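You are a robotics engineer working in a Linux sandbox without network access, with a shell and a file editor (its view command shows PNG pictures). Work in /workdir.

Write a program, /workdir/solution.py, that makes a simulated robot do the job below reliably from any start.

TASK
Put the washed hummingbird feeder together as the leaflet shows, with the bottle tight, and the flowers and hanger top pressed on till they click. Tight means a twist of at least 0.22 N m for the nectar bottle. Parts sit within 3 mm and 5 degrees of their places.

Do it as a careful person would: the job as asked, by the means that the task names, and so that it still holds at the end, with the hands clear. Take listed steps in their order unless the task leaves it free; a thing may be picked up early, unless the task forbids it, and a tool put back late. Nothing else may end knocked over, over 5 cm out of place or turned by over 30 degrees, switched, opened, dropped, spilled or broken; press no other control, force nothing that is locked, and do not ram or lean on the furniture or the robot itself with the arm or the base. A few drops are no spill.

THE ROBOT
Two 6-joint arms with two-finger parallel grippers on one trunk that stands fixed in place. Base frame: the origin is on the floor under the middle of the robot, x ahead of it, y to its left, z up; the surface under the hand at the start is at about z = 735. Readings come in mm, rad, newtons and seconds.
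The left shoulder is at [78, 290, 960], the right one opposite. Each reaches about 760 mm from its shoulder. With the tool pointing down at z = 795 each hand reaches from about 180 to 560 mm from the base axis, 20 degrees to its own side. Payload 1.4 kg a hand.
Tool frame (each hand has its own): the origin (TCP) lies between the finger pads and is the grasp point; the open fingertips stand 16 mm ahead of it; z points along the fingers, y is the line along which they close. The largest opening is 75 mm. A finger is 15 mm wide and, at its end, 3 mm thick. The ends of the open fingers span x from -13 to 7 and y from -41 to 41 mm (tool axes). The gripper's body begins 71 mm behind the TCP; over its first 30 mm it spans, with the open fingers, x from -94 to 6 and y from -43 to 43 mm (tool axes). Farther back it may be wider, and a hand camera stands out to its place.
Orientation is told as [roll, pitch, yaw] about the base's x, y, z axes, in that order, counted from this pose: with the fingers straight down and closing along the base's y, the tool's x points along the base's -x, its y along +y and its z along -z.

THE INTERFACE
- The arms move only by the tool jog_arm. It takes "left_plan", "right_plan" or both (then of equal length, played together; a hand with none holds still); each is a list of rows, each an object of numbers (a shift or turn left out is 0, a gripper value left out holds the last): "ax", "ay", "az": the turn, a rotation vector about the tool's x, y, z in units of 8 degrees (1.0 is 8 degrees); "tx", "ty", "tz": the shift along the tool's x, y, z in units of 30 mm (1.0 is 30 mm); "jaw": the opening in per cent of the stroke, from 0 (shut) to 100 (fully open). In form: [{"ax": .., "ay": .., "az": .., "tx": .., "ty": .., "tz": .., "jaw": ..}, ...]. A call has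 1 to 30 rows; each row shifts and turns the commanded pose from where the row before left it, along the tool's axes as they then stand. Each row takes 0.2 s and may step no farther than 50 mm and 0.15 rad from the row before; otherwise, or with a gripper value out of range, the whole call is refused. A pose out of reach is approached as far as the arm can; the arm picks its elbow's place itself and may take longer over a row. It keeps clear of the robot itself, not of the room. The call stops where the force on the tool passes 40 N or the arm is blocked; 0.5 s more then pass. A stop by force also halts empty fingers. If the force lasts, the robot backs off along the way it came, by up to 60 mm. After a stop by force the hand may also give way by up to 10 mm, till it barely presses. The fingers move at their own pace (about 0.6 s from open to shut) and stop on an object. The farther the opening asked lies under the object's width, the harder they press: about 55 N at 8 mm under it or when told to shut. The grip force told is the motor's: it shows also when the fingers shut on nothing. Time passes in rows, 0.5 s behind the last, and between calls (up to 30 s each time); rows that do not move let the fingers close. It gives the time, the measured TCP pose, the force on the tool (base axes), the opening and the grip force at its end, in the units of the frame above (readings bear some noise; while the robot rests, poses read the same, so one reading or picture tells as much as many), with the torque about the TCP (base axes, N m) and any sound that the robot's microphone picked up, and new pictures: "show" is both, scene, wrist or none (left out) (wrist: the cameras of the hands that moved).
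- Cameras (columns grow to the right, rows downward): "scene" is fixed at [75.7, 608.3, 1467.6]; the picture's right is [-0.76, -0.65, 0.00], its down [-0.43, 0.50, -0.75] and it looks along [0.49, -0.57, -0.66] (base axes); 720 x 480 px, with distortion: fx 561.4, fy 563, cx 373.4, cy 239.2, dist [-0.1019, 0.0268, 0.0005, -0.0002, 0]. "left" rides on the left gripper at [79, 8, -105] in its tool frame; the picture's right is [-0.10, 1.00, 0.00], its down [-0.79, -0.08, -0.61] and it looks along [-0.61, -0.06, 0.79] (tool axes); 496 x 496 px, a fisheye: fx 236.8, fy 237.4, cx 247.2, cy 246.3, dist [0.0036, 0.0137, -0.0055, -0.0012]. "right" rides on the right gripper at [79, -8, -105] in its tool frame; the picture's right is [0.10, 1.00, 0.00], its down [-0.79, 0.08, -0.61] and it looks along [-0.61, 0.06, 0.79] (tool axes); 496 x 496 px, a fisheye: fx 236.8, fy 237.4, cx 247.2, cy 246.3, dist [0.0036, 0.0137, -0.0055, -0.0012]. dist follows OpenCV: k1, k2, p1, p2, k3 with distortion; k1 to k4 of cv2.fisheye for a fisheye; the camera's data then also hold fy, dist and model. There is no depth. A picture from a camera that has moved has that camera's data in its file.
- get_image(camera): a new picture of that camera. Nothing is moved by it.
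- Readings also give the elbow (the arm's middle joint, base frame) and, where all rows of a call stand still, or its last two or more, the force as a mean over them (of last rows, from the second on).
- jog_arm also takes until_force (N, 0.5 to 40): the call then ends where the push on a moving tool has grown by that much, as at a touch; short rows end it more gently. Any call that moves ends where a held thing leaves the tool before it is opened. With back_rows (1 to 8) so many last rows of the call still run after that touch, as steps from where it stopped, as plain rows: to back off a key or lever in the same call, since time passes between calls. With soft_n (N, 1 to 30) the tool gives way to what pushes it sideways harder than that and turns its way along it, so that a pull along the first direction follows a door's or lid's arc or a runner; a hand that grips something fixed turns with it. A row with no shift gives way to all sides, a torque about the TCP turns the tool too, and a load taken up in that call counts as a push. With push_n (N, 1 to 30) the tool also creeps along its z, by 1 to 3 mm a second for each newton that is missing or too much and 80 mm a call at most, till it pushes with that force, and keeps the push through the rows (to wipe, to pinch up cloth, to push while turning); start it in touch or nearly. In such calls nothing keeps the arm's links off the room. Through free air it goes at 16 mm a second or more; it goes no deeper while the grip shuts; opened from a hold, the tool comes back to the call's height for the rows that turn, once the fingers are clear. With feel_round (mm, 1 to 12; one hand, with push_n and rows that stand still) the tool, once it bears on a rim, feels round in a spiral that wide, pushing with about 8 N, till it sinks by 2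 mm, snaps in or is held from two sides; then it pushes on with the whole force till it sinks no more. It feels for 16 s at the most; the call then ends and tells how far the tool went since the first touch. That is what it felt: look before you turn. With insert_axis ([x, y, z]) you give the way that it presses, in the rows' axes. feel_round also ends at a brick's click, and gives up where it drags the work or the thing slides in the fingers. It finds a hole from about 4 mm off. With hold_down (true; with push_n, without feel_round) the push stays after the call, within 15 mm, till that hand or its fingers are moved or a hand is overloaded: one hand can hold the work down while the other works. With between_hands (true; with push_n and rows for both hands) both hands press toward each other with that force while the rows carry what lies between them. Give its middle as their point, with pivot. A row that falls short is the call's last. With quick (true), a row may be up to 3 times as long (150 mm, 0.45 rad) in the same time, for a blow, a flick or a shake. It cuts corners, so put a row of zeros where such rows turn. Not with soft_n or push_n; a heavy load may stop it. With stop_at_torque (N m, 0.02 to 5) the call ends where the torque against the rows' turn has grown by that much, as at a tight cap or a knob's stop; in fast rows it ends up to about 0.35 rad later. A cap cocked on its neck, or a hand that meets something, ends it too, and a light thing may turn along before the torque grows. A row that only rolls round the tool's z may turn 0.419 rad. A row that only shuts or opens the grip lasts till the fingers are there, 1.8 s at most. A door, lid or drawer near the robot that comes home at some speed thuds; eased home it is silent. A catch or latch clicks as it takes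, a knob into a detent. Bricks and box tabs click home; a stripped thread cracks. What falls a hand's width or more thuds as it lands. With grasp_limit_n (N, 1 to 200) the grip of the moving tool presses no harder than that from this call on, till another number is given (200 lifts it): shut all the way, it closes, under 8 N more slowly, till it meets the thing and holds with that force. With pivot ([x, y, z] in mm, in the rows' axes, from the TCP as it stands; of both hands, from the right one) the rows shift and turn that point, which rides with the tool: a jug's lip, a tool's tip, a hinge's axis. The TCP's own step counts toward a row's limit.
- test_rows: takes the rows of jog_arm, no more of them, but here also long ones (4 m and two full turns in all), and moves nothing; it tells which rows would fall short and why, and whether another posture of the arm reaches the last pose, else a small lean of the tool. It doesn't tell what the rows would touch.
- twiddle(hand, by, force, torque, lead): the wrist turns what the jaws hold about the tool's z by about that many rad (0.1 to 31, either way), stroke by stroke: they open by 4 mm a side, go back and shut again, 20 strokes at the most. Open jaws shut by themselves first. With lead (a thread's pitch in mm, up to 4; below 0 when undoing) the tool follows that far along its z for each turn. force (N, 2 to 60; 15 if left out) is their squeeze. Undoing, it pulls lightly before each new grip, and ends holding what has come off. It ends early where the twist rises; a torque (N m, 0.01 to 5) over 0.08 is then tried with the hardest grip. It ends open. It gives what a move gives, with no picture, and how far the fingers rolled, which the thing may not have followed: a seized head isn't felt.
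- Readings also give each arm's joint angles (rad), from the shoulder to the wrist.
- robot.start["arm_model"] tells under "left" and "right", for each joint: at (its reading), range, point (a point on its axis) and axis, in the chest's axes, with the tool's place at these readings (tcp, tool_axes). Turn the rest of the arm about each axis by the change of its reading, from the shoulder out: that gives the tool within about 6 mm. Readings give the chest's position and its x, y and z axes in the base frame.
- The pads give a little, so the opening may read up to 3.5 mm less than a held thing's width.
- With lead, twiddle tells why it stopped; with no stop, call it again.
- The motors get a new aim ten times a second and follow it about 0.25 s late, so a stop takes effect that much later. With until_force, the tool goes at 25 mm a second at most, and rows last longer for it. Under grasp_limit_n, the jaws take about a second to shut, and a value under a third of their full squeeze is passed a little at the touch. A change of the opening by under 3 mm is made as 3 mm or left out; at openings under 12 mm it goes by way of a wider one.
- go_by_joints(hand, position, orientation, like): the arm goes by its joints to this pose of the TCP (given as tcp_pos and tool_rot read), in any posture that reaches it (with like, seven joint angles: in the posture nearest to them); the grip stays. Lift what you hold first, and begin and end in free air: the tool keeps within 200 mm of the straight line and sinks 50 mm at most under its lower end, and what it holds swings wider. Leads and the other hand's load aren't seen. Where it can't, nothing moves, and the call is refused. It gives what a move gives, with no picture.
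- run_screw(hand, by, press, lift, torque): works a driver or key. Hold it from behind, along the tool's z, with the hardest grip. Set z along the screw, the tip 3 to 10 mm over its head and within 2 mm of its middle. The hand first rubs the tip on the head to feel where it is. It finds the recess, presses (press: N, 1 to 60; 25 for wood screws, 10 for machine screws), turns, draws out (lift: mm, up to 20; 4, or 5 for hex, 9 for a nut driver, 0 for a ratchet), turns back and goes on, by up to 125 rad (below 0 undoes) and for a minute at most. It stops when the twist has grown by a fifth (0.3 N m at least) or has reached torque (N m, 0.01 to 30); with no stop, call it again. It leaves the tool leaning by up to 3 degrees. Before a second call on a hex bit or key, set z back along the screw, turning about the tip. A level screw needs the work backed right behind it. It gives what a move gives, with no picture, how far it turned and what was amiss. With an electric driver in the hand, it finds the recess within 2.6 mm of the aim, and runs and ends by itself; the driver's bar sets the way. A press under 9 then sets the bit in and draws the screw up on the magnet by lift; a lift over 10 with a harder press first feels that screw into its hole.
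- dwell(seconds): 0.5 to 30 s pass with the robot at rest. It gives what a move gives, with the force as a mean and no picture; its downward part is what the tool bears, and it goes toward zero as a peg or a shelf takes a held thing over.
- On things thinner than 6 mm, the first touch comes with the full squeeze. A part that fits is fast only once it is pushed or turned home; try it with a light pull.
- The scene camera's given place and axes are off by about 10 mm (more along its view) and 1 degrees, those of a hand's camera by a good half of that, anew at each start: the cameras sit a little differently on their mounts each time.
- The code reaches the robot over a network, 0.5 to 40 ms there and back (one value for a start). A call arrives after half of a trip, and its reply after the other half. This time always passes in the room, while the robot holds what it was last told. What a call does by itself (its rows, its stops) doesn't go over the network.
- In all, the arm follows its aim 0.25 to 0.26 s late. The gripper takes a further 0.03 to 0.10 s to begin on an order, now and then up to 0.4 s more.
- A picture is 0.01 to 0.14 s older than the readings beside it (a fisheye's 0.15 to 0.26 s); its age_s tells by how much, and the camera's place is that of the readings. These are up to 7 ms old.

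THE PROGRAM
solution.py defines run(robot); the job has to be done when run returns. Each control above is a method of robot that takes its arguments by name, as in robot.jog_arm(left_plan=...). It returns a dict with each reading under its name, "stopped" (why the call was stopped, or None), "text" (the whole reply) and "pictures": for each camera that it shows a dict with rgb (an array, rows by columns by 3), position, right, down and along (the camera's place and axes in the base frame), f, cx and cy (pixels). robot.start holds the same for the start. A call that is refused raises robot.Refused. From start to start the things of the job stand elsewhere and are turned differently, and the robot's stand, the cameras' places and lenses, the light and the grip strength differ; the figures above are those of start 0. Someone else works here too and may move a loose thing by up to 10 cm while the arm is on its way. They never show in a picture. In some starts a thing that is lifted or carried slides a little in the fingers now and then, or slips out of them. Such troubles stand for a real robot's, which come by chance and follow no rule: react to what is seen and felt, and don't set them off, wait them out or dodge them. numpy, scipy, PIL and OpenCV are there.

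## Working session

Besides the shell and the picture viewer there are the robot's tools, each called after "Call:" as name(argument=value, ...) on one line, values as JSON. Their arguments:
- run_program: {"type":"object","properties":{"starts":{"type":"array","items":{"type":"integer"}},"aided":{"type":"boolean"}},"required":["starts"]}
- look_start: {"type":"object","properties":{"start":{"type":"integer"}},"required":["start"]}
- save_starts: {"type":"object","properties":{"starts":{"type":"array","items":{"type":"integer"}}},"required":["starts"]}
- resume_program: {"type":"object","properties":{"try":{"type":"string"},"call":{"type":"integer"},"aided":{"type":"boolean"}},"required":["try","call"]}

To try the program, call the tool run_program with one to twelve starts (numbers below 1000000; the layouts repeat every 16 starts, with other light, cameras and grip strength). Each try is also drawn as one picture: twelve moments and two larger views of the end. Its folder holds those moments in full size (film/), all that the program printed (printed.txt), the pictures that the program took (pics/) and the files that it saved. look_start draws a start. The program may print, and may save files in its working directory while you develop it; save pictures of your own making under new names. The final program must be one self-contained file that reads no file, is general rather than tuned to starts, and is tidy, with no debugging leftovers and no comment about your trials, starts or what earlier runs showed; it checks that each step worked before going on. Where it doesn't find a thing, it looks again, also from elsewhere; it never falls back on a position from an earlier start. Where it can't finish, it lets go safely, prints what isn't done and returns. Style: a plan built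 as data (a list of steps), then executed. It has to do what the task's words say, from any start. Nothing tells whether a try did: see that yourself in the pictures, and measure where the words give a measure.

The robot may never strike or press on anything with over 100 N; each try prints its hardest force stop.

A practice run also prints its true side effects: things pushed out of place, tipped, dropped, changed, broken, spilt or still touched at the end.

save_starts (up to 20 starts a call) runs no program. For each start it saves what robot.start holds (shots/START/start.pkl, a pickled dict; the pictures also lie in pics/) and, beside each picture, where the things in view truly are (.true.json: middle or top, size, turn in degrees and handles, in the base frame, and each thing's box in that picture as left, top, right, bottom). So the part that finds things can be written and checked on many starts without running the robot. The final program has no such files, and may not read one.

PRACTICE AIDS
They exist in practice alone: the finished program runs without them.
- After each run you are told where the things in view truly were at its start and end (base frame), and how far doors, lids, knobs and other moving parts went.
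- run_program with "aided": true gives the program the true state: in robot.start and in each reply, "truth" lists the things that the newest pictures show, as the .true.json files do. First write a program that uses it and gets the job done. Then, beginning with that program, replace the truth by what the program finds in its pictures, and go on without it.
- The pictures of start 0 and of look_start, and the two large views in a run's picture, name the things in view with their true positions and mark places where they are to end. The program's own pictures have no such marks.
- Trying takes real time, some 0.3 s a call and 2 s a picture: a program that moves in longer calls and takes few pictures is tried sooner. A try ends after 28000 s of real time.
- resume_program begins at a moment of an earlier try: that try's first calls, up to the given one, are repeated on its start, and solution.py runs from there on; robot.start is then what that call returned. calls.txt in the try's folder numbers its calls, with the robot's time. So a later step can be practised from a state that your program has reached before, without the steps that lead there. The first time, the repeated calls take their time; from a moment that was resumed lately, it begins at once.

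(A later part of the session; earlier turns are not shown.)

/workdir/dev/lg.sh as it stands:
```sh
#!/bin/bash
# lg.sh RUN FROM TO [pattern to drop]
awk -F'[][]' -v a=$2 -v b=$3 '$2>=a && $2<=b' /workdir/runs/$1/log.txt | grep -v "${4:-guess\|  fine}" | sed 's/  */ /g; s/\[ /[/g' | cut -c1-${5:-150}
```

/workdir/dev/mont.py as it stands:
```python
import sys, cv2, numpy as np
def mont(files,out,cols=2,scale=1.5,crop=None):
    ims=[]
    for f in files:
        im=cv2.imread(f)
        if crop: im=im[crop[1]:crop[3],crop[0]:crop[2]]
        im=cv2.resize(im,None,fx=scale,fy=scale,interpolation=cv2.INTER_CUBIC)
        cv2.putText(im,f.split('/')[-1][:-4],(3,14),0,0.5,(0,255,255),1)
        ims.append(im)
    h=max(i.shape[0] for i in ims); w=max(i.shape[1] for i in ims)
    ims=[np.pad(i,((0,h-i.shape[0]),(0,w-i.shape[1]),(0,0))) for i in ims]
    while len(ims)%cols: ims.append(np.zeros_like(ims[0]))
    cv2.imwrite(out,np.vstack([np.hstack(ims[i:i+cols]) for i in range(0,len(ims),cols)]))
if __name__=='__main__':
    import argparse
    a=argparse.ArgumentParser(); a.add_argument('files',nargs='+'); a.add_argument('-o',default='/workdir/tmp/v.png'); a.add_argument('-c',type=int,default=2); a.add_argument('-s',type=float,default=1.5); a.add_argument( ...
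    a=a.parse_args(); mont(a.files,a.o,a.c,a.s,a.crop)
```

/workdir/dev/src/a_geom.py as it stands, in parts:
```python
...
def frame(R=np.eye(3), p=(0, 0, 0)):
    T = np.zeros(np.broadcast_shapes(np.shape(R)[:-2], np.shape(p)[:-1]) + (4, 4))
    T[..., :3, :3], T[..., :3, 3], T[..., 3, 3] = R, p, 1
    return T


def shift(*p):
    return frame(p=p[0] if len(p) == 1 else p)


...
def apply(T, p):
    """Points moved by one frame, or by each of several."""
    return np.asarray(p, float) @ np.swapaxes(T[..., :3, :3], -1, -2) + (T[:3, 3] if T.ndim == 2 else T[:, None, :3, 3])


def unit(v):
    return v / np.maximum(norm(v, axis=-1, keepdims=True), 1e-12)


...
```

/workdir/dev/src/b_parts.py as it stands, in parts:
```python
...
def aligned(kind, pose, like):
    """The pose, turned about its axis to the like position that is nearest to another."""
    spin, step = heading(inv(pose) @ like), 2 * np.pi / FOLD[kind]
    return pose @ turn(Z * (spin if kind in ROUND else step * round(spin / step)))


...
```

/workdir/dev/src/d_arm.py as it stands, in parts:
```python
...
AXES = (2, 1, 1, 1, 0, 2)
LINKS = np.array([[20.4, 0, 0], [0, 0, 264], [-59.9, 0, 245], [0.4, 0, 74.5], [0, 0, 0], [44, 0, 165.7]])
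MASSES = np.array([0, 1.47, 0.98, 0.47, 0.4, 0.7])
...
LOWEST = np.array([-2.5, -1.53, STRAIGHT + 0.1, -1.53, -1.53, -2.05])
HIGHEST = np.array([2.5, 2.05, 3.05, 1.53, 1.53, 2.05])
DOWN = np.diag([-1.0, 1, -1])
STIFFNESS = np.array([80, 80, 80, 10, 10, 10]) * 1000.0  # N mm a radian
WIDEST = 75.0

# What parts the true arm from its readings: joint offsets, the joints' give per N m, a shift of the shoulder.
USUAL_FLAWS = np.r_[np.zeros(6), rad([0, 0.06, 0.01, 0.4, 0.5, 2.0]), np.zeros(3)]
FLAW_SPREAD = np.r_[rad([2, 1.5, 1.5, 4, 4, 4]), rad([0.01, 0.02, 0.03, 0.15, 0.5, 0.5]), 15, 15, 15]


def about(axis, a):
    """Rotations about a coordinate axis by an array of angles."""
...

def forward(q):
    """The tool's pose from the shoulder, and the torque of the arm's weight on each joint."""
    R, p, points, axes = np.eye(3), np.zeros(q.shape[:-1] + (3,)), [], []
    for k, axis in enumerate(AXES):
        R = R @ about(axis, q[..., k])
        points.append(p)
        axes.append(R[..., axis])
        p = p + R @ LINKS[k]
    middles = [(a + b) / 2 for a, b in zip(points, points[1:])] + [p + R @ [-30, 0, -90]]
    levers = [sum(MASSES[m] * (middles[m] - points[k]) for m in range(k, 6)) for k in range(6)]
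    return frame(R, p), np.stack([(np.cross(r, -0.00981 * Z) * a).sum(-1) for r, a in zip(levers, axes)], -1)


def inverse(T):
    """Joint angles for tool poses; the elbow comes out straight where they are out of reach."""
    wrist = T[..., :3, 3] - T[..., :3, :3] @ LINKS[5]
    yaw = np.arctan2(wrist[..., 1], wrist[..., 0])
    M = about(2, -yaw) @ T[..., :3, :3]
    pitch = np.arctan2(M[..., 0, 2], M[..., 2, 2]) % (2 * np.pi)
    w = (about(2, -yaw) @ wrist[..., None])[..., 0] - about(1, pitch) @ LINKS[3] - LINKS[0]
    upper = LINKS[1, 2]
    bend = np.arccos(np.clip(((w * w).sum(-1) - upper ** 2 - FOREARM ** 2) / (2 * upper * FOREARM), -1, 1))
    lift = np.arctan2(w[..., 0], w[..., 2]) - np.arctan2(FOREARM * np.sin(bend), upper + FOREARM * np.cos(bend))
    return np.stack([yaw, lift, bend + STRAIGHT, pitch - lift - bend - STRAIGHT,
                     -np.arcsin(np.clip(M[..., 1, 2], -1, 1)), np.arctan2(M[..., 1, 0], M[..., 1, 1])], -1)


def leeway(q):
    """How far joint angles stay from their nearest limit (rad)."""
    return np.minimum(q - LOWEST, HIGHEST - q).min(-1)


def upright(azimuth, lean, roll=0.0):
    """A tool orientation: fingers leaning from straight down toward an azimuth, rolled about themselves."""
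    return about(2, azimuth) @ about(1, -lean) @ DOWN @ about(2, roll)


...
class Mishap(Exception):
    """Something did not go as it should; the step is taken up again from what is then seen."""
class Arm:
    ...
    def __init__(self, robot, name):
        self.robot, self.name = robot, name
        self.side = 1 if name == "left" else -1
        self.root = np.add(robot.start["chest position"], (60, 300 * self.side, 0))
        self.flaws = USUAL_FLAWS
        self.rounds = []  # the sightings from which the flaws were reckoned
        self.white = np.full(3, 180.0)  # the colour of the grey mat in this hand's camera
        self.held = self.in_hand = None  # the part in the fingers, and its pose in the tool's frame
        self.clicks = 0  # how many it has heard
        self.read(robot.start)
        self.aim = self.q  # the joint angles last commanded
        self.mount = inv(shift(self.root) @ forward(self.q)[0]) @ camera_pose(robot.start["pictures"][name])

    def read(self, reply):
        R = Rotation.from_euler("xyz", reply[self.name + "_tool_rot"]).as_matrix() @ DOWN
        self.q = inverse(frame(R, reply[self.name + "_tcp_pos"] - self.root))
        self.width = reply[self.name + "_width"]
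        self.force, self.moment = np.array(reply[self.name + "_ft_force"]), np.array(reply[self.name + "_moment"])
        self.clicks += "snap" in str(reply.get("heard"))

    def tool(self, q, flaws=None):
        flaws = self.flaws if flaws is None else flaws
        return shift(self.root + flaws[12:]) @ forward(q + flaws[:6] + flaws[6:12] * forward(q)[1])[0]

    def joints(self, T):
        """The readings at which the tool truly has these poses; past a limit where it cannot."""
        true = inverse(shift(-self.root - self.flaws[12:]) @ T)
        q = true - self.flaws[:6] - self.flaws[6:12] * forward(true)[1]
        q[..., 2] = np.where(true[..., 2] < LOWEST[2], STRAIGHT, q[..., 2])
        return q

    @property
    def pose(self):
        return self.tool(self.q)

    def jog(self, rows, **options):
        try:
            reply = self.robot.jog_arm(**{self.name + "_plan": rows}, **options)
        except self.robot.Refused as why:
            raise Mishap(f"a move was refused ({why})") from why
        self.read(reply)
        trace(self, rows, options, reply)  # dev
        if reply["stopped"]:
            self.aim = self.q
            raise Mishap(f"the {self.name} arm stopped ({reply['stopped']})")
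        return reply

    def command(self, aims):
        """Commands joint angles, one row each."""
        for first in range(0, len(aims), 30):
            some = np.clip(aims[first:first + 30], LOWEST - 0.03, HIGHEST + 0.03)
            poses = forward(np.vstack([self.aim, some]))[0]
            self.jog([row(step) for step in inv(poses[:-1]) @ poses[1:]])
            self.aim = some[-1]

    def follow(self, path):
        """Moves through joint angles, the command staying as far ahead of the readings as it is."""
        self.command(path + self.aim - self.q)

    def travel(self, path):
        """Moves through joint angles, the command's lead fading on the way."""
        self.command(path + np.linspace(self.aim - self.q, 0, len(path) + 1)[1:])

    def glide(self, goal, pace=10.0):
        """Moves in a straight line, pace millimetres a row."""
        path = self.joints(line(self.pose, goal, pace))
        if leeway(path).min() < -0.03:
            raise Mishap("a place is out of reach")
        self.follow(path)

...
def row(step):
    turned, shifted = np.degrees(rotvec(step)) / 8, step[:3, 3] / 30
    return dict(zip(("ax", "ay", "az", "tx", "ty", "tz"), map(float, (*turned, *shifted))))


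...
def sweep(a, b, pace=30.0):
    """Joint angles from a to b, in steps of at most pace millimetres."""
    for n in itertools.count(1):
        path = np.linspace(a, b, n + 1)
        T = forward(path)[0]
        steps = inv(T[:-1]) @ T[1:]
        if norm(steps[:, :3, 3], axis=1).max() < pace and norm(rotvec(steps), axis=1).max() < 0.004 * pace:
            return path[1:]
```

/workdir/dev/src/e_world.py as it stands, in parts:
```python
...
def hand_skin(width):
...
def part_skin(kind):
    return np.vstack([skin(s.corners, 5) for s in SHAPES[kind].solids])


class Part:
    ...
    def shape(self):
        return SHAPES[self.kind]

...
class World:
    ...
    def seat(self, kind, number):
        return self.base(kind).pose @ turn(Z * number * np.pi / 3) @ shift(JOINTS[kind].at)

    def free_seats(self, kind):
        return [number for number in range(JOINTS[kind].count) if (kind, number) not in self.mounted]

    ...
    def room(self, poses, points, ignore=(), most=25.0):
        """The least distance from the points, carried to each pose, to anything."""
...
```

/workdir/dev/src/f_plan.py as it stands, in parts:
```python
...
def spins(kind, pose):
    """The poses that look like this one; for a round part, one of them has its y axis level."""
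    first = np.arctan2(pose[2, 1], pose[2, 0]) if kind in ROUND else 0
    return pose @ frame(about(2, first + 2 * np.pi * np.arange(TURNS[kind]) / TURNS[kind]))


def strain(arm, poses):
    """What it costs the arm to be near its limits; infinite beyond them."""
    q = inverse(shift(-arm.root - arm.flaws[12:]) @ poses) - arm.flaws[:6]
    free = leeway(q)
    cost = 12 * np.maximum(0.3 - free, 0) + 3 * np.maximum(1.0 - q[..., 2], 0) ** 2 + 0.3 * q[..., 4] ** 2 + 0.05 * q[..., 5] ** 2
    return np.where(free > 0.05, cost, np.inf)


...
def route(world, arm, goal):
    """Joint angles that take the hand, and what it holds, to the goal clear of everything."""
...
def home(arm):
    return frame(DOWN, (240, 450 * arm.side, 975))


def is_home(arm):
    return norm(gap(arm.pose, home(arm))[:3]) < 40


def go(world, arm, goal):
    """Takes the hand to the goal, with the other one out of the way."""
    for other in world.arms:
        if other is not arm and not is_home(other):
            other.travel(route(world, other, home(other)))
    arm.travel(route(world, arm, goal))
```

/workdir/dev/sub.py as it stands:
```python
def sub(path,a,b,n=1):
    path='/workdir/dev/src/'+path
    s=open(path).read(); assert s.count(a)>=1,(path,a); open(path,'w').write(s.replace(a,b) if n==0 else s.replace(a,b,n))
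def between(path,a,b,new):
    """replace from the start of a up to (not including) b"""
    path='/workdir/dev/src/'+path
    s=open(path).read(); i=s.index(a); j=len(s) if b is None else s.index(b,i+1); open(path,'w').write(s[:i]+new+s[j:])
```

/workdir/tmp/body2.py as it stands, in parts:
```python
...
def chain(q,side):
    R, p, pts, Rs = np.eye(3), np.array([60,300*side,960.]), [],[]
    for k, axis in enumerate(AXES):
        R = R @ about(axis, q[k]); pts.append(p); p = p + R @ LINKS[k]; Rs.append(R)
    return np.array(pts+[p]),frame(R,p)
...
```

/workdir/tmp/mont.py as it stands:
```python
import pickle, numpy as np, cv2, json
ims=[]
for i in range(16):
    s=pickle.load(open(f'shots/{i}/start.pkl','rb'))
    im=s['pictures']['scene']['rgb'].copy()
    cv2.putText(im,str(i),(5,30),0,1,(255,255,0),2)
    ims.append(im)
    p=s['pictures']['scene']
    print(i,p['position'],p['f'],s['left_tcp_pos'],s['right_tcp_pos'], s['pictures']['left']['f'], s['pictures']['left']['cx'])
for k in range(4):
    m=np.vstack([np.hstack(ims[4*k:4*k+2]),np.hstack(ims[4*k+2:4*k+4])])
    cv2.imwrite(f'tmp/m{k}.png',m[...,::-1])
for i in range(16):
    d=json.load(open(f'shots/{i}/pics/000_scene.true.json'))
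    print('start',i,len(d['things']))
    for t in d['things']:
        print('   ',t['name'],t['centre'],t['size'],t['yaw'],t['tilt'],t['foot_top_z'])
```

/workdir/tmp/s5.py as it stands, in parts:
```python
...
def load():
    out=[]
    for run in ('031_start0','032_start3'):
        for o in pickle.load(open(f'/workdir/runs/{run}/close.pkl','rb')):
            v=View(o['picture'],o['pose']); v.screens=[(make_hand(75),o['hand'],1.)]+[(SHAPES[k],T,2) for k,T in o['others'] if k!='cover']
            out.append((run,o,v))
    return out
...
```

```bash
cd /workdir; python - <<'E'
import sys,re; sys.path.insert(0,'dev')
from sub import *
between('d_arm.py','def forward(q):','def inverse(T)','''def chain(q):
    """The tool's pose from the shoulder, and a point and the direction of each joint's axis."""
    R, p, points, axes = np.eye(3), np.zeros(q.shape[:-1] + (3,)), [], []
    for k, axis in enumerate(AXES):
        R = R @ about(axis, q[..., k])
        points.append(p)
        axes.append(R[..., axis])
        p = p + R @ LINKS[k]
    return frame(R, p), points, axes


def forward(q):
    return chain(q)[0]


def weight(q):
    """The torque of the arm's weight on each joint."""
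    tool, points, axes = chain(q)
    middles = [(a + b) / 2 for a, b in zip(points, points[1:])] + [(tool @ [-30, 0, -90, 1])[..., :3]]
    levers = [sum(MASSES[m] * (middles[m] - points[k]) for m in range(k, 6)) for k in range(6)]
    return np.stack([(np.cross(r, -0.00981 * Z) * a).sum(-1) for r, a in zip(levers, axes)], -1)


''')
between('d_arm.py','def leeway(q):','def upright(','')
s=open('dev/src/d_arm.py').read()
s=s.replace('forward(q)[1]','weight(q)').replace('forward(true)[1]','weight(true)')
s=s.replace('forward(self.q)[0]','forward(self.q)').replace('* weight(q))[0]','* weight(q))').replace('forward(np.vstack([self.aim, some]))[0]','forward(np.vstack([self.aim, some]))').replace('forward(path)[0]','forward(path)')
open('dev/src/d_arm.py','w').write(s)
sub('d_arm.py','''WIDEST = 75.0
''','''WIDEST = 75.0

# What the robot keeps its hands from, counted from a shoulder with y outward: the beam that carries the arms, and
# upright posts (x, y, top, radius) for the arm's own foot and the other arm at home. The hand counts as balls.
BEAM = np.array([105, 130, -100])
POSTS = np.array([[0, 0, 0, 65], [0, -600, 400, 65], [170, -740, 400, 70]])
BALLS = np.array([[84, 0, -115, 25], [-38, 0, -65, 75], [-40, 0, -175, 42], [-55, 0, -235, 25], [-17, 0, -15, 47]])
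''')
sub('d_arm.py','''    @property
    def pose(self):
        return self.tool(self.q)
''','''    def leeway(self, q):
        """How far joint angles stay from their nearest limit (rad); 150 mm of room to the robot's body count as 1."""
        p = apply(forward(q), BALLS[:, :3]) * (1, self.side, 1)
        rooms = [norm(np.maximum(p - BEAM, 0), axis=-1)]
        rooms += [norm(np.maximum(p - (x, y, top), (-1e4, -1e4, 0)), axis=-1) - radius for x, y, top, radius in POSTS]
        return np.minimum(np.minimum(q - LOWEST, HIGHEST - q).min(-1), (np.min(rooms, 0) - BALLS[:, 3]).min(-1) / 150)

    @property
    def pose(self):
        return self.tool(self.q)
''')
between('d_arm.py','''        if reply["stopped"]:''','    def follow(','''        why = reply["stopped"] or next((key for key in reply if "out of reach" in key), None)
        if why:
            self.aim, self.adrift = self.q, True
            raise Mishap(f"the {self.name} arm stopped ({why})")
        return reply

    def anchor(self):
        """Makes the commanded pose, which a stop leaves only roughly known, certain again."""
        T = shift(self.root) @ forward(self.aim)
        with suppress(self.robot.Refused):
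            self.read(self.robot.go_by_joints(hand=self.name, position=T[:3, 3].tolist(),
                                              orientation=Rotation.from_matrix(T[:3, :3] @ DOWN).as_euler("xyz").tolist()))
            self.adrift = False

    def command(self, aims):
        """Commands joint angles, one row each, or more where they lie far apart."""
        aims = np.clip(aims, LOWEST - 0.03, HIGHEST + 0.03)
        aims = np.vstack([sweep(a, b, 36) for a, b in zip([self.aim, *aims], aims)] + [np.zeros((0, 6))])
        for first in range(0, len(aims), 30):
            some = aims[first:first + 30]
            poses = forward(np.vstack([self.aim, some]))
            self.jog([row(step) for step in inv(poses[:-1]) @ poses[1:]])
            self.aim = some[-1]

''')
sub('d_arm.py','''        self.aim = self.q  # the joint angles last commanded
''','''        self.aim, self.adrift = self.q, True  # the joint angles last commanded, and whether they are in doubt
''')
sub('d_arm.py','if leeway(path).min()','if self.leeway(path).min()')
for f in ('f_plan','h_start','i_look','j_hands'):
    s=open(f'dev/src/{f}.py').read(); s=re.sub(r'(?<![.\w])leeway\(','arm.leeway(',s); open(f'dev/src/{f}.py','w').write(s)
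sub('f_plan.py','''    free = arm.leeway(q)
''','''    free = np.minimum(q - LOWEST, HIGHEST - q).min(-1)
    free[free > 0.05] = arm.leeway(q[free > 0.05])
''')
E
grep -n "forward(" dev/src/*.py; dev/lg.sh 035_start0 520 537; echo;  dev/lg.sh 035_start1 500 516;  dev/lg.sh 035_start1 570 586; dev/lg.sh 035_start2 715 730
```

```text
dev/src/d_arm.py:48:def forward(q):
dev/src/d_arm.py:112:        self.mount = inv(shift(self.root) @ forward(self.q)) @ camera_pose(robot.start["pictures"][name])
dev/src/d_arm.py:123:        return shift(self.root + flaws[12:]) @ forward(q + flaws[:6] + flaws[6:12] * weight(q))
dev/src/d_arm.py:134:        p = apply(forward(q), BALLS[:, :3]) * (1, self.side, 1)
dev/src/d_arm.py:158:        T = shift(self.root) @ forward(self.aim)
dev/src/d_arm.py:170:            poses = forward(np.vstack([self.aim, some]))
dev/src/d_arm.py:232:        T = forward(path)
[522] follow flower 0.58 0.59 127 [0.5 1.5 0.6 -1.1 -2.1 -0.7]
[522] at [-0.1 2.1 0.5 -1.1 -1.9 -0.1]
[527] follow flower 0.62 0.63 127 [0.2 0.2 0.2 0.8 0.8 -0.2]
[527] at [1. -0.9 1.7 0.9 0.9 0. ]
[532] follow flower 0.58 0.61 125 [-0.3 -1.2 -0.3 0.2 -1.2 -0.1]
[532] at [-0.7 -1. -0.6 0. -1.2 0.1]
[533] width 26.70 28.30
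[535] follow flower 0.56 0.57 105 [0. 1.6 0.1 -0.5 1.1 -1.1]
[535] MISHAP there is no clear way
[535] ==== STEP click the six flowers onto the cover t 1045.50 cpu 239 wall 993

[500] feeder 0.47 1466 [-0.6 0.7 1.3 0.2 0.3 0.3]
[500] follow flower 0.77 0.80 114 [0.3 -0.4 -0.1 -1.1 1.3 -1.1]
[500] seated ('flower', 4) [0.3 -0.4 -0.1 -1.1 1.3 0. ]
[500] ==== STEP click the six flowers onto the cover t 997.80 cpu 209 wall 923
[500] leg flower [496.3 -192.4 767.9] 0.09 right 0.31 3 [437.3 11.2 800. ] 0.09 0.32
[503] seen flower [500.3 -193.1 753. ] 0.13 0.50 was -inf
[503] found [3.7 -0.8 -12.6 0.1 0.2 -0. ]
[503] raw [1. 0.4 -2.2]
[511] follow flower 0.66 0.67 124 [0.9 -0.8 0.4 0.7 -0.2 0.1]
[511] at [1.1 -0.9 0.2 1. -0.4 -0.2]
[512] width 26.70 28.30
[514] follow flower 0.60 0.62 104 [-0.8 1.5 -0. -0.3 -0.4 1.7]
[514] MISHAP there is no clear way
[514] ==== STEP click the six flowers onto the cover t 1021.20 cpu 216 wall 944
[571] follow flower 0.60 0.60 126 [-0. 0.2 0.1 -0.7 0.8 0.5]
[571] at [1. 1. 1.6 -0.6 0.7 0.1]
[576] follow flower 0.60 0.61 127 [-0.1 0.9 0.5 -0.4 -0.6 1.2]
[576] at [2. 2.1 3.1 -0.2 -1.2 -0.2]
[581] follow flower 0.57 0.57 125 [0.2 -0.4 -0.3 0.3 0.4 -0.8]
[581] at [0.5 -0.7 -0.8 0.3 0.4 0. ]
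[582] width 27.40 28.30
[584] follow flower 0.59 0.61 104 [-0.8 -0.1 0.2 0.9 0.5 1.9]
[584] MISHAP there is no clear way
[584] ==== STEP click the six flowers onto the cover t 1149.00 cpu 254 wall 1081
[715] seen flower [500.8 270.2 756.6] 0.41 0.53 was -inf
[715] leg flower [501.4 270.1 755.3] 0.41 left 0.86 2 [478.4 34.9 802.4] 4.59 5.62
[718] seen flower [500.3 271.5 755.4] 0.33 0.61 was -inf
[718] found [-0.8 2.1 0.1 -0.1 0.1 -0. ]
[718] raw [0. 0. 0.]
[725] follow flower 0.59 0.59 121 [-0.3 -2. 0.2 -0.4 0.4 -0.3]
[725] at [-0.5 -1.6 0.8 -0.5 0.6 -0.3]
[726] width 27.40 28.30
[728] follow flower 0.62 0.62 96 [0.4 1.7 -0.1 0.3 -0.1 -0.1]
[728] MISHAP there is no clear way
[728] ==== STEP click the six flowers onto the cover t 1456.00 cpu 303 wall 1366
```

```bash
cd /workdir; ls runs/035_start2/w07*; cat > tmp/r1.py <<'E'
import sys; sys.path[:0]=['/workdir/dev/src','/workdir/dev']
from k_job import *
import pickle
run,a,b=sys.argv[1:4]
w=pickle.load(open(f'runs/{run}/w{int(a):04d}.pkl','rb')); w2=pickle.load(open(f'runs/{run}/w{int(b):04d}.pkl','rb'))
arm=[x for x in w2.arms if x.held][0]; part=arm.held
for n in w2.free_seats('flower'):
  best=None
  for T in spins('flower',w2.seat('flower',n)):
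    T=aligned('flower',T,T); G=shift(Z*26)@T@inv(arm.in_hand)
    c=strain(arm,G[None])[0]
    r=w2.room((T@inv(arm.in_hand))[None],hand_skin(42),[part])[0]
    if r>1.2 and (best is None or c<best[0]): best=(c,G)
  if best is None: continue
  G=best[1]
  try: route(w2,arm,G); print(n,'ok')
  except Mishap:
    print(n,'fail',arm.pose[:3,3],G[:3,3],arm.q,arm.joints(G))
    pts=np.vstack([hand_skin(27),apply(arm.in_hand,part_skin('flower'))])
    print(w2.room(np.array([arm.pose,G]),pts,[part]))
    path=sweep(arm.q,arm.joints(G)); print(w2.room(arm.tool(path),pts,[part]))
E
python tmp/r1.py 035_start2 715 728; python tmp/r1.py 035_start1 500 514
```

```text
runs/035_start2/w0705.pkl
runs/035_start2/w0728.pkl
0 ok
1 fail [ 498.8 -195.1  792.4] [517.4  13.8 826.2] [ 0.3  1.   1.   1.   0.  -0.1] [ 0.5  1.2  0.5  1.4 -0.   2.1]
[22.5 18.1]
[24.5 24.7 21.  19.  14.6 12.7  8.2  9.4 11.5  8.6  7.9 10.   9.1 11.6 14.8 18.1]
2 ok
3 ok
5 okTraceback (most recent call last):
  File "/workdir/tmp/r1.py", line 5, in <module>
    w=pickle.load(open(f'runs/{run}/w{int(a):04d}.pkl','rb')); w2=pickle.load(open(f'runs/{run}/w{int(b):04d}.pkl','rb'))
                  ~~~~^^^^^^^^^^^^^^^^^^^^^^^^^^^^^^^^^^^^^^
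FileNotFoundError: [Errno 2] No such file or directory: 'runs/035_start2/w0715.pkl'
```

```bash
cd /workdir; python - <<'E'
import sys,re; sys.path.insert(0,'dev')
from sub import *
between('f_plan.py','def route(','def home(','''def raised(arm, q, rise, pull):
    """Joint angles for the hand higher up and nearer to the shoulder; where they are out of reach, the shoulder alone lifts it."""
    T = arm.tool(q)
    straight = arm.joints(shift(Z * rise + pull * unit((arm.root - T[:3, 3]) * [1, 1, 0])) @ T)
    return next((p for p in (straight, q - np.eye(6)[1] * rise / 400) if rise > 0 and arm.leeway(p) > min(arm.leeway(q), 0.03)), q)


def route(world, arm, goal):
    """Joint angles that take the hand, and what it holds, to the goal clear of everything."""
    ends, points, carried = np.array([arm.q, arm.joints(goal)]), hand_skin(round(arm.width)), []
    if arm.held:
        carried = world.carried(arm.held)
        points = np.vstack([points, *(apply(arm.in_hand @ inv(arm.held.pose) @ part.pose, part_skin(part.kind)) for part in carried)])
    tools = arm.tool(ends)
    rooms = world.room(tools, points, carried)
    lead = (tools[:, 2, 3] - tools[:, 2, 3].min()) * (rooms > 24)  # an end that is high and free needs less of a rise
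    best, most = None, -np.inf
    for rise, pull in ((0, 0), (30, 0), (30, 20), (70, 10), (70, 50), (130, 30), (130, 90), (190, 120)):
        first, last = (raised(arm, q, rise - ahead, pull) for q, ahead in zip(ends, lead))
        legs = ((ends[0], first, 18), (first, last, 30), (last, ends[1], 18))
        path = np.vstack([sweep(a, b, pace) for a, b, pace in legs if pace == 30 or (a != b).any()])
        checked = np.vstack([(np.vstack([arm.q, path[:-1]]) + path) / 2, path])
        poses = arm.tool(checked)
        need = np.min([room + 0.25 * norm(gap(T, poses) * [1, 1, 1, 100, 100, 100], axis=1) for room, T in zip(rooms, tools)], 0) - 3
        room = world.room(poses, points, carried)
        spare = (room - np.minimum(need, 22)).min()
        if spare > most and (room > np.minimum(need - 6, 6)).all() and arm.leeway(checked).min() > min(arm.leeway(ends[0]), 0) - 0.03:
            best, most = path, spare
        if most > 0:
            break
    if best is None:
        raise Mishap("there is no clear way")
    return best


''')
between('f_plan.py','def go(',None,'''def go(world, arm, goal):
    """Takes the hand to the goal, with the other one out of the way."""
    for each in sorted(world.arms, key=lambda each: each is arm):
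        if each.adrift and world.room(each.pose[None], hand_skin(round(each.width)), [each.held])[0] > 10:
            each.anchor()
        if each is arm or not is_home(each):
            each.travel(route(world, each, goal if each is arm else home(each)))
''')
E
sed -i 's/^w=pickle.load(open(f.runs.{run}.w{int(a):04d}.pkl.,.rb.)); //' tmp/r1.py; python tmp/r1.py 035_start2 715 728; python tmp/r1.py 035_start1 500 514; python tmp/r1.py 035_start1 500 584; dev/lg.sh 035_start2 585 608;  dev/lg.sh 035_start2 655 706
```

```text
0 ok
1 ok
2 ok
3 ok
5 ok
0 ok
1 fail [ 498.8 -195.1  792.4] [517.4  13.8 826.2] [ 0.3  1.   1.   1.   0.  -0.1] [ 0.5  1.2  0.5  1.4 -0.   2.1]
[22.5 18.1]
[24.5 24.7 21.  19.  14.6 12.7  8.2  9.4 11.5  8.6  7.9 10.   9.1 11.6 14.8 18.1]
2 ok
3 ok
5 ok
0 ok
1 fail [ 572.3 -212.7  790.9] [518.8   6.9 826.2] [ 0.3  1.1  0.8  1.1  0.  -1.7] [ 0.7  1.4  0.2  1.5  0.  -0.6]
[10.3 18.1]
[ 7.2  8.3 19.  20.6  7.6  3.4 -0.6 -8.3]
2 ok
3 ok
[585] feeder 0.51 1567 [0.6 0.8 -0.1 -0.3 -0.3 -0.1]
[585] follow flower 0.66 0.77 107 [2.4 2.5 -3.5 0. 0.1 0.1]
[585] enter 6 1 [3.2 2.7 3.5 -0.1 -0.5 -0. ] [-0.9 -0.6 2.9]
[587] feeder 0.49 1553 [-0.6 -0.2 -0.2 -0.4 -0.2 -0.2]
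[587] follow flower 0.79 0.79 106 [0. 0. 0. 0.1 -0.1 0.3]
[587] enter 7 1 [0.3 0.8 4.6 0.3 -0.7 -0. ] [0.1 0.8 4.3]
[589] feeder 0.49 1550 [-0.3 1.2 0.1 -0.3 -0.2 0.1]
[589] follow flower 0.80 0.80 106 [0. -0. -0. -0.1 -0.1 -0.2]
[589] enter 8 1 [0.1 0.4 4.7 0.2 -0.8 -0. ] [-0.3 0.6 4.7]
[591] feeder 0.49 1552 [0.3 0.2 0.1 -0.5 -0.2 -0.1]
[591] follow flower 0.79 0.79 105 [0. 0. 0. 0.1 -0. 0.4]
[591] enter 9 1 [-0.1 0.8 4.4 0.5 -1. -0. ] [0.4 0.1 4.6]
[593] feeder 0.50 1551 [0.1 1. -0.2 -0.4 -0.2 0.1]
[593] follow flower 0.79 0.79 105 [0. 0. 0. 0. -0. 0.2]
[593] enter 10 1 [1.1 0.7 4.4 0.4 -1.1 -0. ] [-0.2 0.5 5.3]
[595] feeder 0.49 1548 [0. 0.2 -0.3 -0.2 -0.1 -0.1]
[595] follow flower 0.78 0.79 106 [-0. 0. -0. 0.1 0.1 -0.1]
[595] lower [1.2 0.8 4.4 0.8 -1.4 -0. ] [-1.6 0.1 6.4]
[597] feeder 0.49 1533 [-0.3 0.6 -0.4 -0.4 -0.1 -0.1]
[597] follow flower 0.79 0.79 106 [0. 0. 0. 0. 0.1 -0.2]
[597] lower [1.3 0.9 4.4 1.2 -1.8 -0. ] [-0.9 0.1 9.1]
[599] feeder 0.51 1551 [0.3 1.3 0.1 -0.2 -0.2 0.1]
[599] follow flower 0.80 0.80 106 [0. -0. -0. -0.2 -0.2 -0.2]
[599] lower [1.2 0.8 4.4 0.2 -0.6 -0. ] [-0.8 -0.4 10.4]
[601] feeder 0.50 1546 [-0.6 0.4 -0.3 -0.2 -0.1 -0.1]
[601] follow flower 0.79 0.79 106 [-0. 0. 0. 0.1 0.1 0.3]
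[601] lower [1.2 0.8 4.4 0.4 -0.8 -0. ] [-1.6 -1.2 12.1]
[602] press [-1.6 -1.4 17.4] [473.5 -67.4 806.5]
[603] press [-1.5 -0.8 18.4] [473. -67.5 806.1]
[604] press [-3. -1.1 23.3] [471.9 -66.9 805.9]
[605] press [-2.1 -1.2 26.9] [470.8 -68.5 804.3]
[606] press [-2.6 -1.7 29. ] [469.4 -69.8 800.2]
[607] t=1193.3 right n=2 {} p=[470.6 -67.6 807.6] F=[2.6, 1.1, 3.2] M=[0.02, -0.01, 0.01] w=27.4 stop=stopped in row 2 (right hand): the arm was block
[607] MISHAP the right arm stopped (stopped in row 2 (right hand): the arm was blocked; the commanded pose is now the measured one)
[607] ==== STEP click the six flowers onto the cover t 1193.30 cpu 242 wall 1099
[660] seen flower [327.3 -170.6 741.6] 0.09 0.52 was -inf
[660] leg flower [326.3 -171.3 743.2] 0.09 left 0.93 2 [478.6 34.3 800. ] 0.09 0.33
[665] seen flower [325.9 -173.1 743.9] 0.22 0.53 was -inf
[665] found [-0.3 -1.7 0.3 0. -0.1 0. ]
[665] raw [-0.2 -0.1 0.4]
[669] follow flower 0.41 0.41 123 [0.1 -0.2 -0. -0.1 -1. -1.4]
[669] at [-0.7 -0.2 -0.3 -0.1 -0.9 0.1]
[670] width 27.40 28.30
[672] follow flower 0.46 0.47 98 [0.4 -0.1 0.2 0.9 -0. 1.8]
[674] feeder 0.51 1320 [1.2 2.6 2.2 -0.6 -0.1 -0.1]
[674] follow flower 0.71 0.71 97 [-0.2 0.1 -0. 0.5 0.7 -0.5]
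[674] enter 0 0 [-1.9 -3.7 29.2 1.2 0.5 -0. ] [-1.6 0.1 0.2]
[676] feeder 0.49 1309 [-1.1 -1.9 0.7 0. -0. -0.3]
[676] follow flower 0.72 0.73 96 [-0.2 0.2 -0.1 0.7 0.6 -0.6]
[676] enter 1 0 [4. 3.7 13.6 0.7 0.5 -0. ] [1. -0.5 -0.1]
[678] feeder 0.49 1298 [-0.2 -0.5 0.7 0.3 0. -0.2]
[678] follow flower 0.69 0.70 96 [-0.1 -0. 0. -0. 0.2 -0.2]
[678] enter 2 0 [-0.3 0.1 9.7 0.6 1.1 -0. ] [-0.9 -0.6 -0.1]
[680] feeder 0.51 1289 [-0.3 0.2 0.1 0.2 -0. 0.1]
[680] follow flower 0.69 0.70 96 [-0.1 0. -0. 0. 0.2 0.2]
[680] enter 3 1 [0.8 -1. 6.8 0.5 1.3 -0. ] [0.2 -0.8 4. ]
[682] feeder 0.51 1296 [-0.5 0. 0.8 0.2 0.2 -0.1]
[682] follow flower 0.66 0.70 97 [0.1 0.1 -0.1 0.6 -0.4 0.2]
[682] enter 4 1 [0.9 1.4 7.7 1.4 1. -0. ] [0.9 -0.1 3.6]
[684] feeder 0.49 1294 [-0.1 -0.1 0.4 0.3 0.1 0.1]
[684] follow flower 0.66 0.70 97 [0. -0. -0. 0. -0.1 0.2]
[684] enter 5 1 [0. 0.6 7.5 1.1 0.6 -0. ] [0.1 0.3 4. ]
[686] feeder 0.49 1290 [-0.7 -0.5 0.9 0.1 0.1 -0. ]
[686] follow flower 0.67 0.71 97 [-0. -0. -0. 0.1 0. 0.1]
[686] enter 6 1 [1. -0.2 7.7 1.5 0.5 -0. ] [1.1 -0.6 4.7]
[688] feeder 0.49 1288 [-0.5 -0.1 0.5 0.2 0.2 -0.1]
[688] follow flower 0.66 0.71 97 [-0. -0. -0. -0.1 -0. 0.2]
[688] enter 7 1 [1. 0.3 7.7 1.2 0.7 -0. ] [0. -0.2 3.9]
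[690] feeder 0.49 1293 [-0.4 0. 0.6 0.3 0.1 -0.1]
[690] follow flower 0.66 0.69 97 [-0. -0. -0. -0. 0.1 0.2]
[690] enter 8 1 [-0.5 -0.3 6.5 1.1 0.7 -0. ] [-2. 1.5 4.2]
[692] feeder 0.48 1292 [0.3 0.6 0.5 0.4 -0.2 0.1]
[692] follow flower 0.66 0.70 97 [0. -0. -0. -0.1 0.1 -0.1]
[692] enter 9 1 [0.2 0.7 7.5 1.1 1.2 -0. ] [0.2 -0.5 4.7]
[694] feeder 0.49 1287 [-0.8 -1.6 0.6 0.2 0. -0.5]
[694] follow flower 0.67 0.71 97 [-0. -0. -0. 0. 0. -0.1]
[694] enter 10 1 [2.1 0.2 7.6 1.3 0.7 -0. ] [1.3 -1.2 3.8]
[696] feeder 0.49 1295 [-0.1 -0.4 0.3 0.5 0. -0.3]
[696] follow flower 0.67 0.71 97 [-0. -0.1 0. -0.2 0.2 0.2]
[696] enter 11 1 [0.2 0.9 7.4 0.9 1.2 -0. ] [-0.9 0. 4.3]
[698] feeder 0.48 1295 [0.2 -0.2 0.5 0.3 -0. -0.2]
[698] follow flower 0.67 0.70 97 [-0.1 -0. -0. -0.1 0.1 0. ]
[698] enter 12 1 [-1.3 0.7 7.5 1. 1.5 -0. ] [-1.3 -0.3 2.9]
[700] feeder 0.49 1289 [-0. -0.6 0.8 0.2 0.1 -0.2]
[700] follow flower 0.65 0.70 97 [0. -0. -0. -0. -0. -0.2]
[700] enter 13 1 [0.3 -1.5 7.2 0.7 1.5 -0. ] [-0.4 0.4 3. ]
[702] feeder 0.48 1301 [-0.2 -0.5 0.1 0.3 0. -0.3]
[702] follow flower 0.68 0.71 97 [0. -0. -0. -0.1 -0.1 -0.4]
[702] enter 14 1 [1.7 1.2 7.4 0.8 1.4 -0. ] [0.3 -0.7 4.8]
[704] feeder 0.49 1289 [-0.6 -1.2 0.8 0.2 0.1 -0.3]
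[704] follow flower 0.67 0.70 97 [0. -0. -0. -0.1 -0. 0.9]
[704] enter 15 1 [1. -0.6 7.5 0.6 1.1 -0. ] [-0.6 1. 2.2]
[705] MISHAP the flower does not go on
[705] ==== STEP click the six flowers onto the cover t 1420.70 cpu 296 wall 1337
```

```bash
cd /workdir; python - <<'E'
import pickle,numpy as np
for c in list(range(583,602,2))+list(range(674,705,2)):
    try: d=pickle.load(open(f'runs/035_start2/p{c:04d}.pkl','rb'))
    except: continue
    tr=d['truth']; cov=[t for t in tr if 'cover' in t['name']][0]
    fl=max([t for t in tr if 'flower' in t['name']],key=lambda t:t['centre'][2]-abs(t['centre'][0]-cov['centre'][0])*.1)
    v=np.subtract(fl['centre'],cov['centre']); a=np.radians(cov['yaw']+np.arange(6)*60); pins=47*np.c_[np.cos(a),np.sin(a)]
    e=v[:2]-pins; k=np.argmin(np.linalg.norm(e,axis=1))
    print(c,cov['centre'],cov['yaw'],fl['centre'],fl['tilt'],e[k].round(1),(d['pose'][:3,3]-fl['centre']).round())
E
python dev/mont.py runs/035_start2/v0591_* runs/035_start2/v0686_* runs/035_start2/v0700_* -c 3 -s 1
```

```text
583 [477.0, 3.0, 777.0] -150.0 [473.0, -47.0, 792.0] 1 [-4. -3.] [-72. -94. 108.]
585 [477.0, 3.0, 777.0] -150.0 [478.0, -44.0, 791.0] 1 [1. 0.] [-73. -94. 107.]
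587 [478.0, 3.0, 777.0] -150.0 [475.0, -46.0, 792.0] 0 [-3. -2.] [-73. -95. 107.]
589 [478.0, 3.0, 777.0] -150.0 [475.0, -46.0, 792.0] 0 [-3. -2.] [-74. -95. 107.]
591 [478.0, 3.0, 777.0] -150.0 [474.0, -46.0, 792.0] 0 [-4. -2.] [-73. -96. 106.]
593 [478.0, 3.0, 777.0] -150.0 [476.0, -46.0, 792.0] 1 [-2. -2.] [-73. -95. 106.]
595 [478.0, 3.0, 777.0] -150.0 [476.0, -46.0, 792.0] 1 [-2. -2.] [-74. -96. 105.]
597 [478.0, 3.0, 777.0] -150.0 [476.0, -46.0, 792.0] 1 [-2. -2.] [-75. -97. 104.]
599 [478.0, 3.0, 777.0] -150.0 [476.0, -46.0, 792.0] 0 [-2. -2.] [-72. -95. 107.]
601 [478.0, 3.0, 777.0] -150.0 [476.0, -46.0, 792.0] 0 [-2. -2.] [-73. -95. 106.]
674 [478.0, 4.0, 777.0] -150.0 [477.0, 48.0, 815.0] 2 [-1. -3.] [ 37.  55. 120.]
676 [478.0, 4.0, 777.0] -150.0 [483.0, 56.0, 799.0] 1 [5. 5.] [ 35.  56. 118.]
678 [478.0, 4.0, 777.0] -150.0 [479.0, 52.0, 795.0] 1 [1. 1.] [ 36.  56. 119.]
680 [478.0, 4.0, 777.0] -150.0 [480.0, 51.0, 792.0] 1 [2. 0.] [ 36.  56. 118.]
682 [478.0, 4.0, 777.0] -150.0 [480.0, 53.0, 792.0] 1 [2. 2.] [ 36.  55. 118.]
684 [478.0, 4.0, 777.0] -150.0 [479.0, 52.0, 792.0] 1 [1. 1.] [ 35.  56. 118.]
686 [478.0, 4.0, 777.0] -150.0 [480.0, 51.0, 792.0] 1 [2. 0.] [ 35.  56. 119.]
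688 [478.0, 4.0, 777.0] -150.0 [480.0, 52.0, 792.0] 1 [2. 1.] [ 35.  56. 118.]
690 [479.0, 4.0, 777.0] -150.0 [478.0, 51.0, 791.0] 1 [-1.  0.] [ 36.  56. 118.]
692 [478.0, 4.0, 777.0] -150.0 [479.0, 53.0, 792.0] 1 [1. 2.] [ 35.  56. 118.]
694 [478.0, 4.0, 777.0] -150.0 [480.0, 52.0, 792.0] 1 [2. 1.] [ 35.  55. 119.]
696 [478.0, 4.0, 777.0] -150.0 [479.0, 53.0, 792.0] 1 [1. 2.] [ 35.  55. 118.]
698 [478.0, 4.0, 777.0] -150.0 [477.0, 53.0, 792.0] 1 [-1.  2.] [ 36.  56. 118.]
700 [478.0, 4.0, 777.0] -150.0 [479.0, 51.0, 792.0] 1 [1. 0.] [ 36.  56. 118.]
702 [478.0, 5.0, 777.0] -150.0 [480.0, 54.0, 792.0] 1 [2. 2.] [ 36.  56. 118.]
704 [478.0, 5.0, 777.0] -150.0 [479.0, 52.0, 792.0] 1 [1. 0.] [ 35.  56. 118.]
```

View /workdir/tmp/v.png

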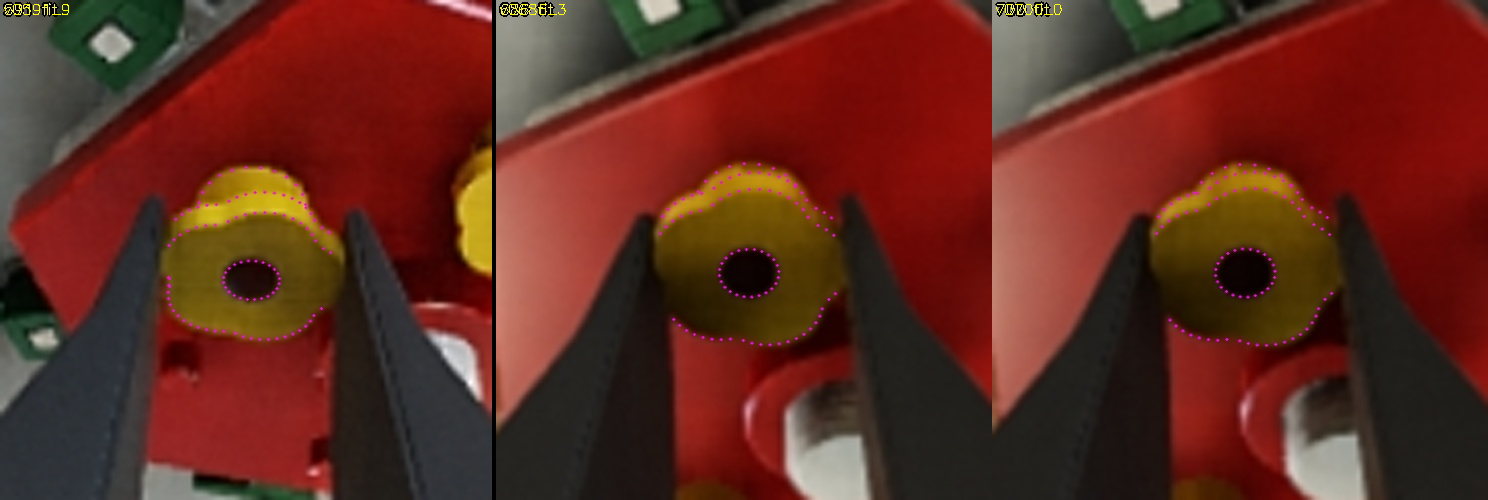

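```bash
cd /workdir; cat > tmp/ins.py <<'E'
import pickle,numpy as np,re,sys,glob
np.set_printoptions(precision=1,suppress=True,linewidth=200)
def R(a): a=np.radians(a); return np.array([[np.cos(a),-np.sin(a)],[np.sin(a),np.cos(a)]])
for run in sys.argv[1:]:
    kind=None; eps=[]
    for l in open(f'runs/{run}/log.txt'):
        c=int(l[1:l.index(']')]) if l.startswith('[') else 0
        m=re.search(r'leg (\w+)',l)
        if m: kind=m.group(1)
        m=re.search(r'enter (\d+) (\d) \[([^\]]*)\] \[([^\]]*)\]',l)
        if m and kind in('flower','perch'):
            if m.group(1)=='0': eps.append((kind,c,[]))
            g=np.array(m.group(3).split(),float); F=np.array(m.group(4).split(),float)
            d=pickle.load(open(f'runs/{run}/p{c:04d}.pkl','rb')); tr=d['truth']; hand=d['hand'][:3,3]
            base=[t for t in tr if ('cover' if kind=='flower' else 'dish') in t['name']]
            if not base: continue
            base=base[0]
            p=min([t for t in tr if kind in t['name']],key=lambda t:np.linalg.norm(np.subtract(t['centre'],hand)*[1,1,3]))
            off=0.6 if kind=='flower' else 12.3
            pc=np.array(p['centre'][:2])-R(p['yaw'])@[off,0]
            pegs=np.array(base['centre'][:2])+np.array([R(base['yaw']+60*k+(0 if kind=='flower' else 0))@[47 if kind=='flower' else 80,0] for k in range(6)])
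            e=pc-pegs; e=e[np.argmin(np.linalg.norm(e,axis=1))]
            h=p['foot_top_z'][0]-base['foot_top_z'][0]-(10.1 if kind=='flower' else 3.1)
            s=d['pose'][:3,3]-np.r_[pc,p['centre'][2]]; s=-(d['pose'][:3,3]-hand); u=s[:2]/np.linalg.norm(s[:2]); B=np.array([u,[-u[1],u[0]]])
            eps[-1][2].append(np.r_[int(m.group(2)),B@g[:2],g[2],B@e,h,F[2],d['arm']=='left',np.degrees(np.arctan2(np.linalg.norm(s[:2]),-s[2]))])
    for kind,c,r in eps:
        if not r: continue
        r=np.array(r); t=r[r[:,0]==1]; n=r[(r[:,0]==0)]
        f=lambda a:(a[:,1:4]-a[:,4:7]).mean(0) if len(a) else None
        print(run[-1],kind,c,'L' if r[0,8] else 'R','sight',round(r[0,9]),'n',len(n),len(t),'bel-true hover',f(n),'try',f(t),'last bel',r[-1,1:4],'true',r[-1,4:7],'F',r[-1,7])
E
python tmp/ins.py 035_start0 035_start1 035_start2
```

```text
0 perch 135 R sight 34 n 3 1 bel-true hover [-1.1 -0.1  1. ] try [-0.9  0.8  1.7] last bel [-0.5  0.   7.6] true [ 0.4 -0.8  5.9] F 1.5
0 perch 205 L sight 39 n 3 1 bel-true hover [-0.6 -0.6  0.7] try [-0.4 -0.5  1. ] last bel [-0.  -0.4  3.9] true [0.4 0.1 2.9] F 0.5
0 perch 268 L sight 40 n 5 1 bel-true hover [0.5 0.6 1.1] try [ 0.  -1.   1.1] last bel [-0.5 -0.6  6. ] true [-0.5  0.4  4.9] F -0.4
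0 perch 303 L sight 61 n 3 1 bel-true hover [-1.6 -0.7  1.6] try [-0.3 -0.9  1.1] last bel [-0.8 -0.5  7. ] true [-0.5  0.5  5.9] F 0.1
0 perch 354 L sight 61 n 3 2 bel-true hover [-1.9  0.6  1.1] try [-0.2 -0.   1.1] last bel [ 0.5 -0.1  6.6] true [-0.5  0.5  5.9] F 0.8
0 perch 405 L sight 42 n 3 1 bel-true hover [-0.8  0.6  1.1] try [-1.   0.1  0.7] last bel [-1.   0.1  6.6] true [-0.   0.1  5.9] F 0.1
0 flower 467 R sight 38 n 3 1 bel-true hover [-0.3  0.7  1.3] try [-0.2  0.8  1. ] last bel [-0.1  0.   1.9] true [ 0.1 -0.8  0.9] F 2.4
0 flower 498 R sight 37 n 3 1 bel-true hover [ 1.1  0.3 -0.9] try [ 1.5  1.  -1.2] last bel [ 1.8 -0.1  0.7] true [ 0.3 -1.1  1.9] F 1.0
0 flower 560 R sight 37 n 3 3 bel-true hover [ 2.3  0.3 -1.4] try [ 1.3  0.2 -0.8] last bel [ 0.8 -0.2  1.6] true [-0.2 -0.6  1.9] F 0.0
0 flower 594 R sight 59 n 3 1 bel-true hover [ 0.1 -1.2  0.2] try [-0.2 -1.   0.1] last bel [ 1.1 -0.3  1. ] true [1.3 0.7 0.9] F 1.5
0 flower 627 R sight 55 n 5 11 bel-true hover [ 0.6 -0.8 -1. ] try [ 4.2 -1.1 -3.1] last bel [1.3 0.7 4.7] true [-3.1  1.6  7.9] F 4.7
0 flower 684 R sight 53 n 4 12 bel-true hover [ 1.6 -0.4 -0.6] try [ 3.6 -1.2 -2.5] last bel [-1.8 -0.6  5. ] true [-5.5  0.4  7.9] F 3.0
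0 flower 740 R sight 54 n 3 6 bel-true hover [ 3.2 -0.8 -2.1] try [ 0.4 -1.2 -0.6] last bel [ 1.1 -1.   0.8] true [1.6 0.5 0.9] F 1.7
0 flower 779 R sight 64 n 3 1 bel-true hover [ 2.8 -0.4 -1.1] try [ 2.9 -0.1 -1. ] last bel [ 2.2 -0.9 -0.1] true [-0.7 -0.8  0.9] F 1.2
1 perch 138 L sight 37 n 4 1 bel-true hover [ 0.3 -0.2  0.2] try [-0.2 -0.2  0.2] last bel [-0.2 -0.4  5.1] true [-0.  -0.2  4.9] F 0.0
1 perch 210 R sight 37 n 2 1 bel-true hover [-0.3  0.5  0.7] try [-0.8  0.4  0.6] last bel [-0.8  0.5  6.5] true [0.  0.2 5.9] F 1.5
1 perch 288 L sight 32 n 2 1 bel-true hover [-0.6 -0.7  1. ] try [-0.4  0.4  0.8] last bel [-0.4  0.3  5.7] true [ 0.  -0.2  4.9] F -0.5
1 perch 318 L sight 63 n 3 1 bel-true hover [-0.9 -0.2  0.6] try [-0.3 -0.9  0.3] last bel [-0.8 -0.4  6.2] true [-0.5  0.5  5.9] F -0.4
1 perch 365 L sight 62 n 3 2 bel-true hover [-2.1  0.8  1.7] try [-0.5  0.2  1. ] last bel [ 0.6 -0.3  5.1] true [ 0.  -0.2  4.9] F -0.1
1 perch 425 L sight 57 n 4 1 bel-true hover [-2.2  0.4  1.6] try [-1.2  0.9  1.2] last bel [-1.6  0.   5.1] true [-0.4 -0.9  3.9] F 0.6
1 flower 485 R sight 36 n 3 1 bel-true hover [-0.  -0.2  0.9] try [-0.7 -0.6  0.8] last bel [-0.2 -0.7  1.7] true [ 0.5 -0.2  0.9] F 2.8
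1 flower 536 R sight 42 n 5 2 bel-true hover [ 2.   0.  -1.5] try [ 2.5  0.2 -2.4] last bel [ 2.8 -0.7  4.3] true [ 0.3 -1.2  6.9] F 3.3
1 flower 610 R sight 34 n 4 5 bel-true hover [ 2.7  0.5 -1.6] try [ 1.3  0.4 -0.4] last bel [0.  0.4 1.2] true [-1.1 -0.2  0.9] F 2.6
1 flower 674 R sight 51 n 4 3 bel-true hover [ 2.8 -0.4 -1.2] try [ 1.6 -0.5 -0.5] last bel [ 0.6 -0.7  1. ] true [-0.8  0.2  0.9] F 2.5
1 flower 775 R sight 50 n 5 2 bel-true hover [ 2.2 -0.7 -1.7] try [ 0.5 -0.5 -1. ] last bel [-0.4 -0.5  4. ] true [ 0.7 -0.4  3.9] F 0.3
2 perch 204 L sight 39 n 3 2 bel-true hover [-0.5  0.  -0.1] try [ 0.6  0.  -1. ] last bel [ 0.3 -0.3  7.5] true [ 0.  -0.2  7.9] F 0.1
2 perch 237 L sight 63 n 3 2 bel-true hover [-0.5  0.2  0.3] try [0.  0.3 0.8] last bel [0.6 0.4 9.6] true [ 0.1 -0.4  8.9] F 1.0
2 perch 292 L sight 36 n 4 1 bel-true hover [ 0.4  0.1 -0.1] try [ 0.7 -1.1  0.2] last bel [-0.2 -0.9  6.1] true [-0.9  0.2  5.9] F -0.3
2 perch 322 L sight 63 n 2 4 bel-true hover [-2.  -0.5  1.5] try [ 0.3 -0.2  0.6] last bel [ 0.2 -0.2  5.3] true [-0.4  0.   4.9] F 0.7
2 perch 385 L sight 54 n 2 1 bel-true hover [-0.9  0.7  1. ] try [-1.3 -0.5  0.8] last bel [-0.4 -0.1  5.7] true [0.8 0.5 4.9] F 0.5
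2 perch 460 L sight 39 n 5 1 bel-true hover [-0.1 -0.4  0.5] try [-0.4 -0.8  0.6] last bel [-0.3 -0.9  4.5] true [ 0.  -0.2  3.9] F 0.1
2 flower 528 R sight 40 n 5 2 bel-true hover [ 2.2 -0.7 -1.7] try [ 1.6 -1.1 -0.7] last bel [1.3 0.1 1.6] true [0.6 1.2 0.9] F 0.0
2 flower 573 R sight 50 n 5 6 bel-true hover [ 3.8 -0.5 -3. ] try [ 4.5 -0.7 -3.4] last bel [ 1.3 -0.3  4.4] true [-3.3  0.4  7.9] F 5.3
2 flower 630 R sight 48 n 3 1 bel-true hover [ 3.6 -0.2 -2.4] try [ 4.9 -0.3 -3.5] last bel [ 0.8 -0.6  4.4] true [-4.1 -0.3  7.9] F 2.8
2 flower 674 L sight 37 n 3 13 bel-true hover [ 1.9 -0.8 -0.7] try [ 1.5 -0.4 -0.4] last bel [0.1 1.2 7.5] true [-1.   1.2  7.9] F 2.2
```

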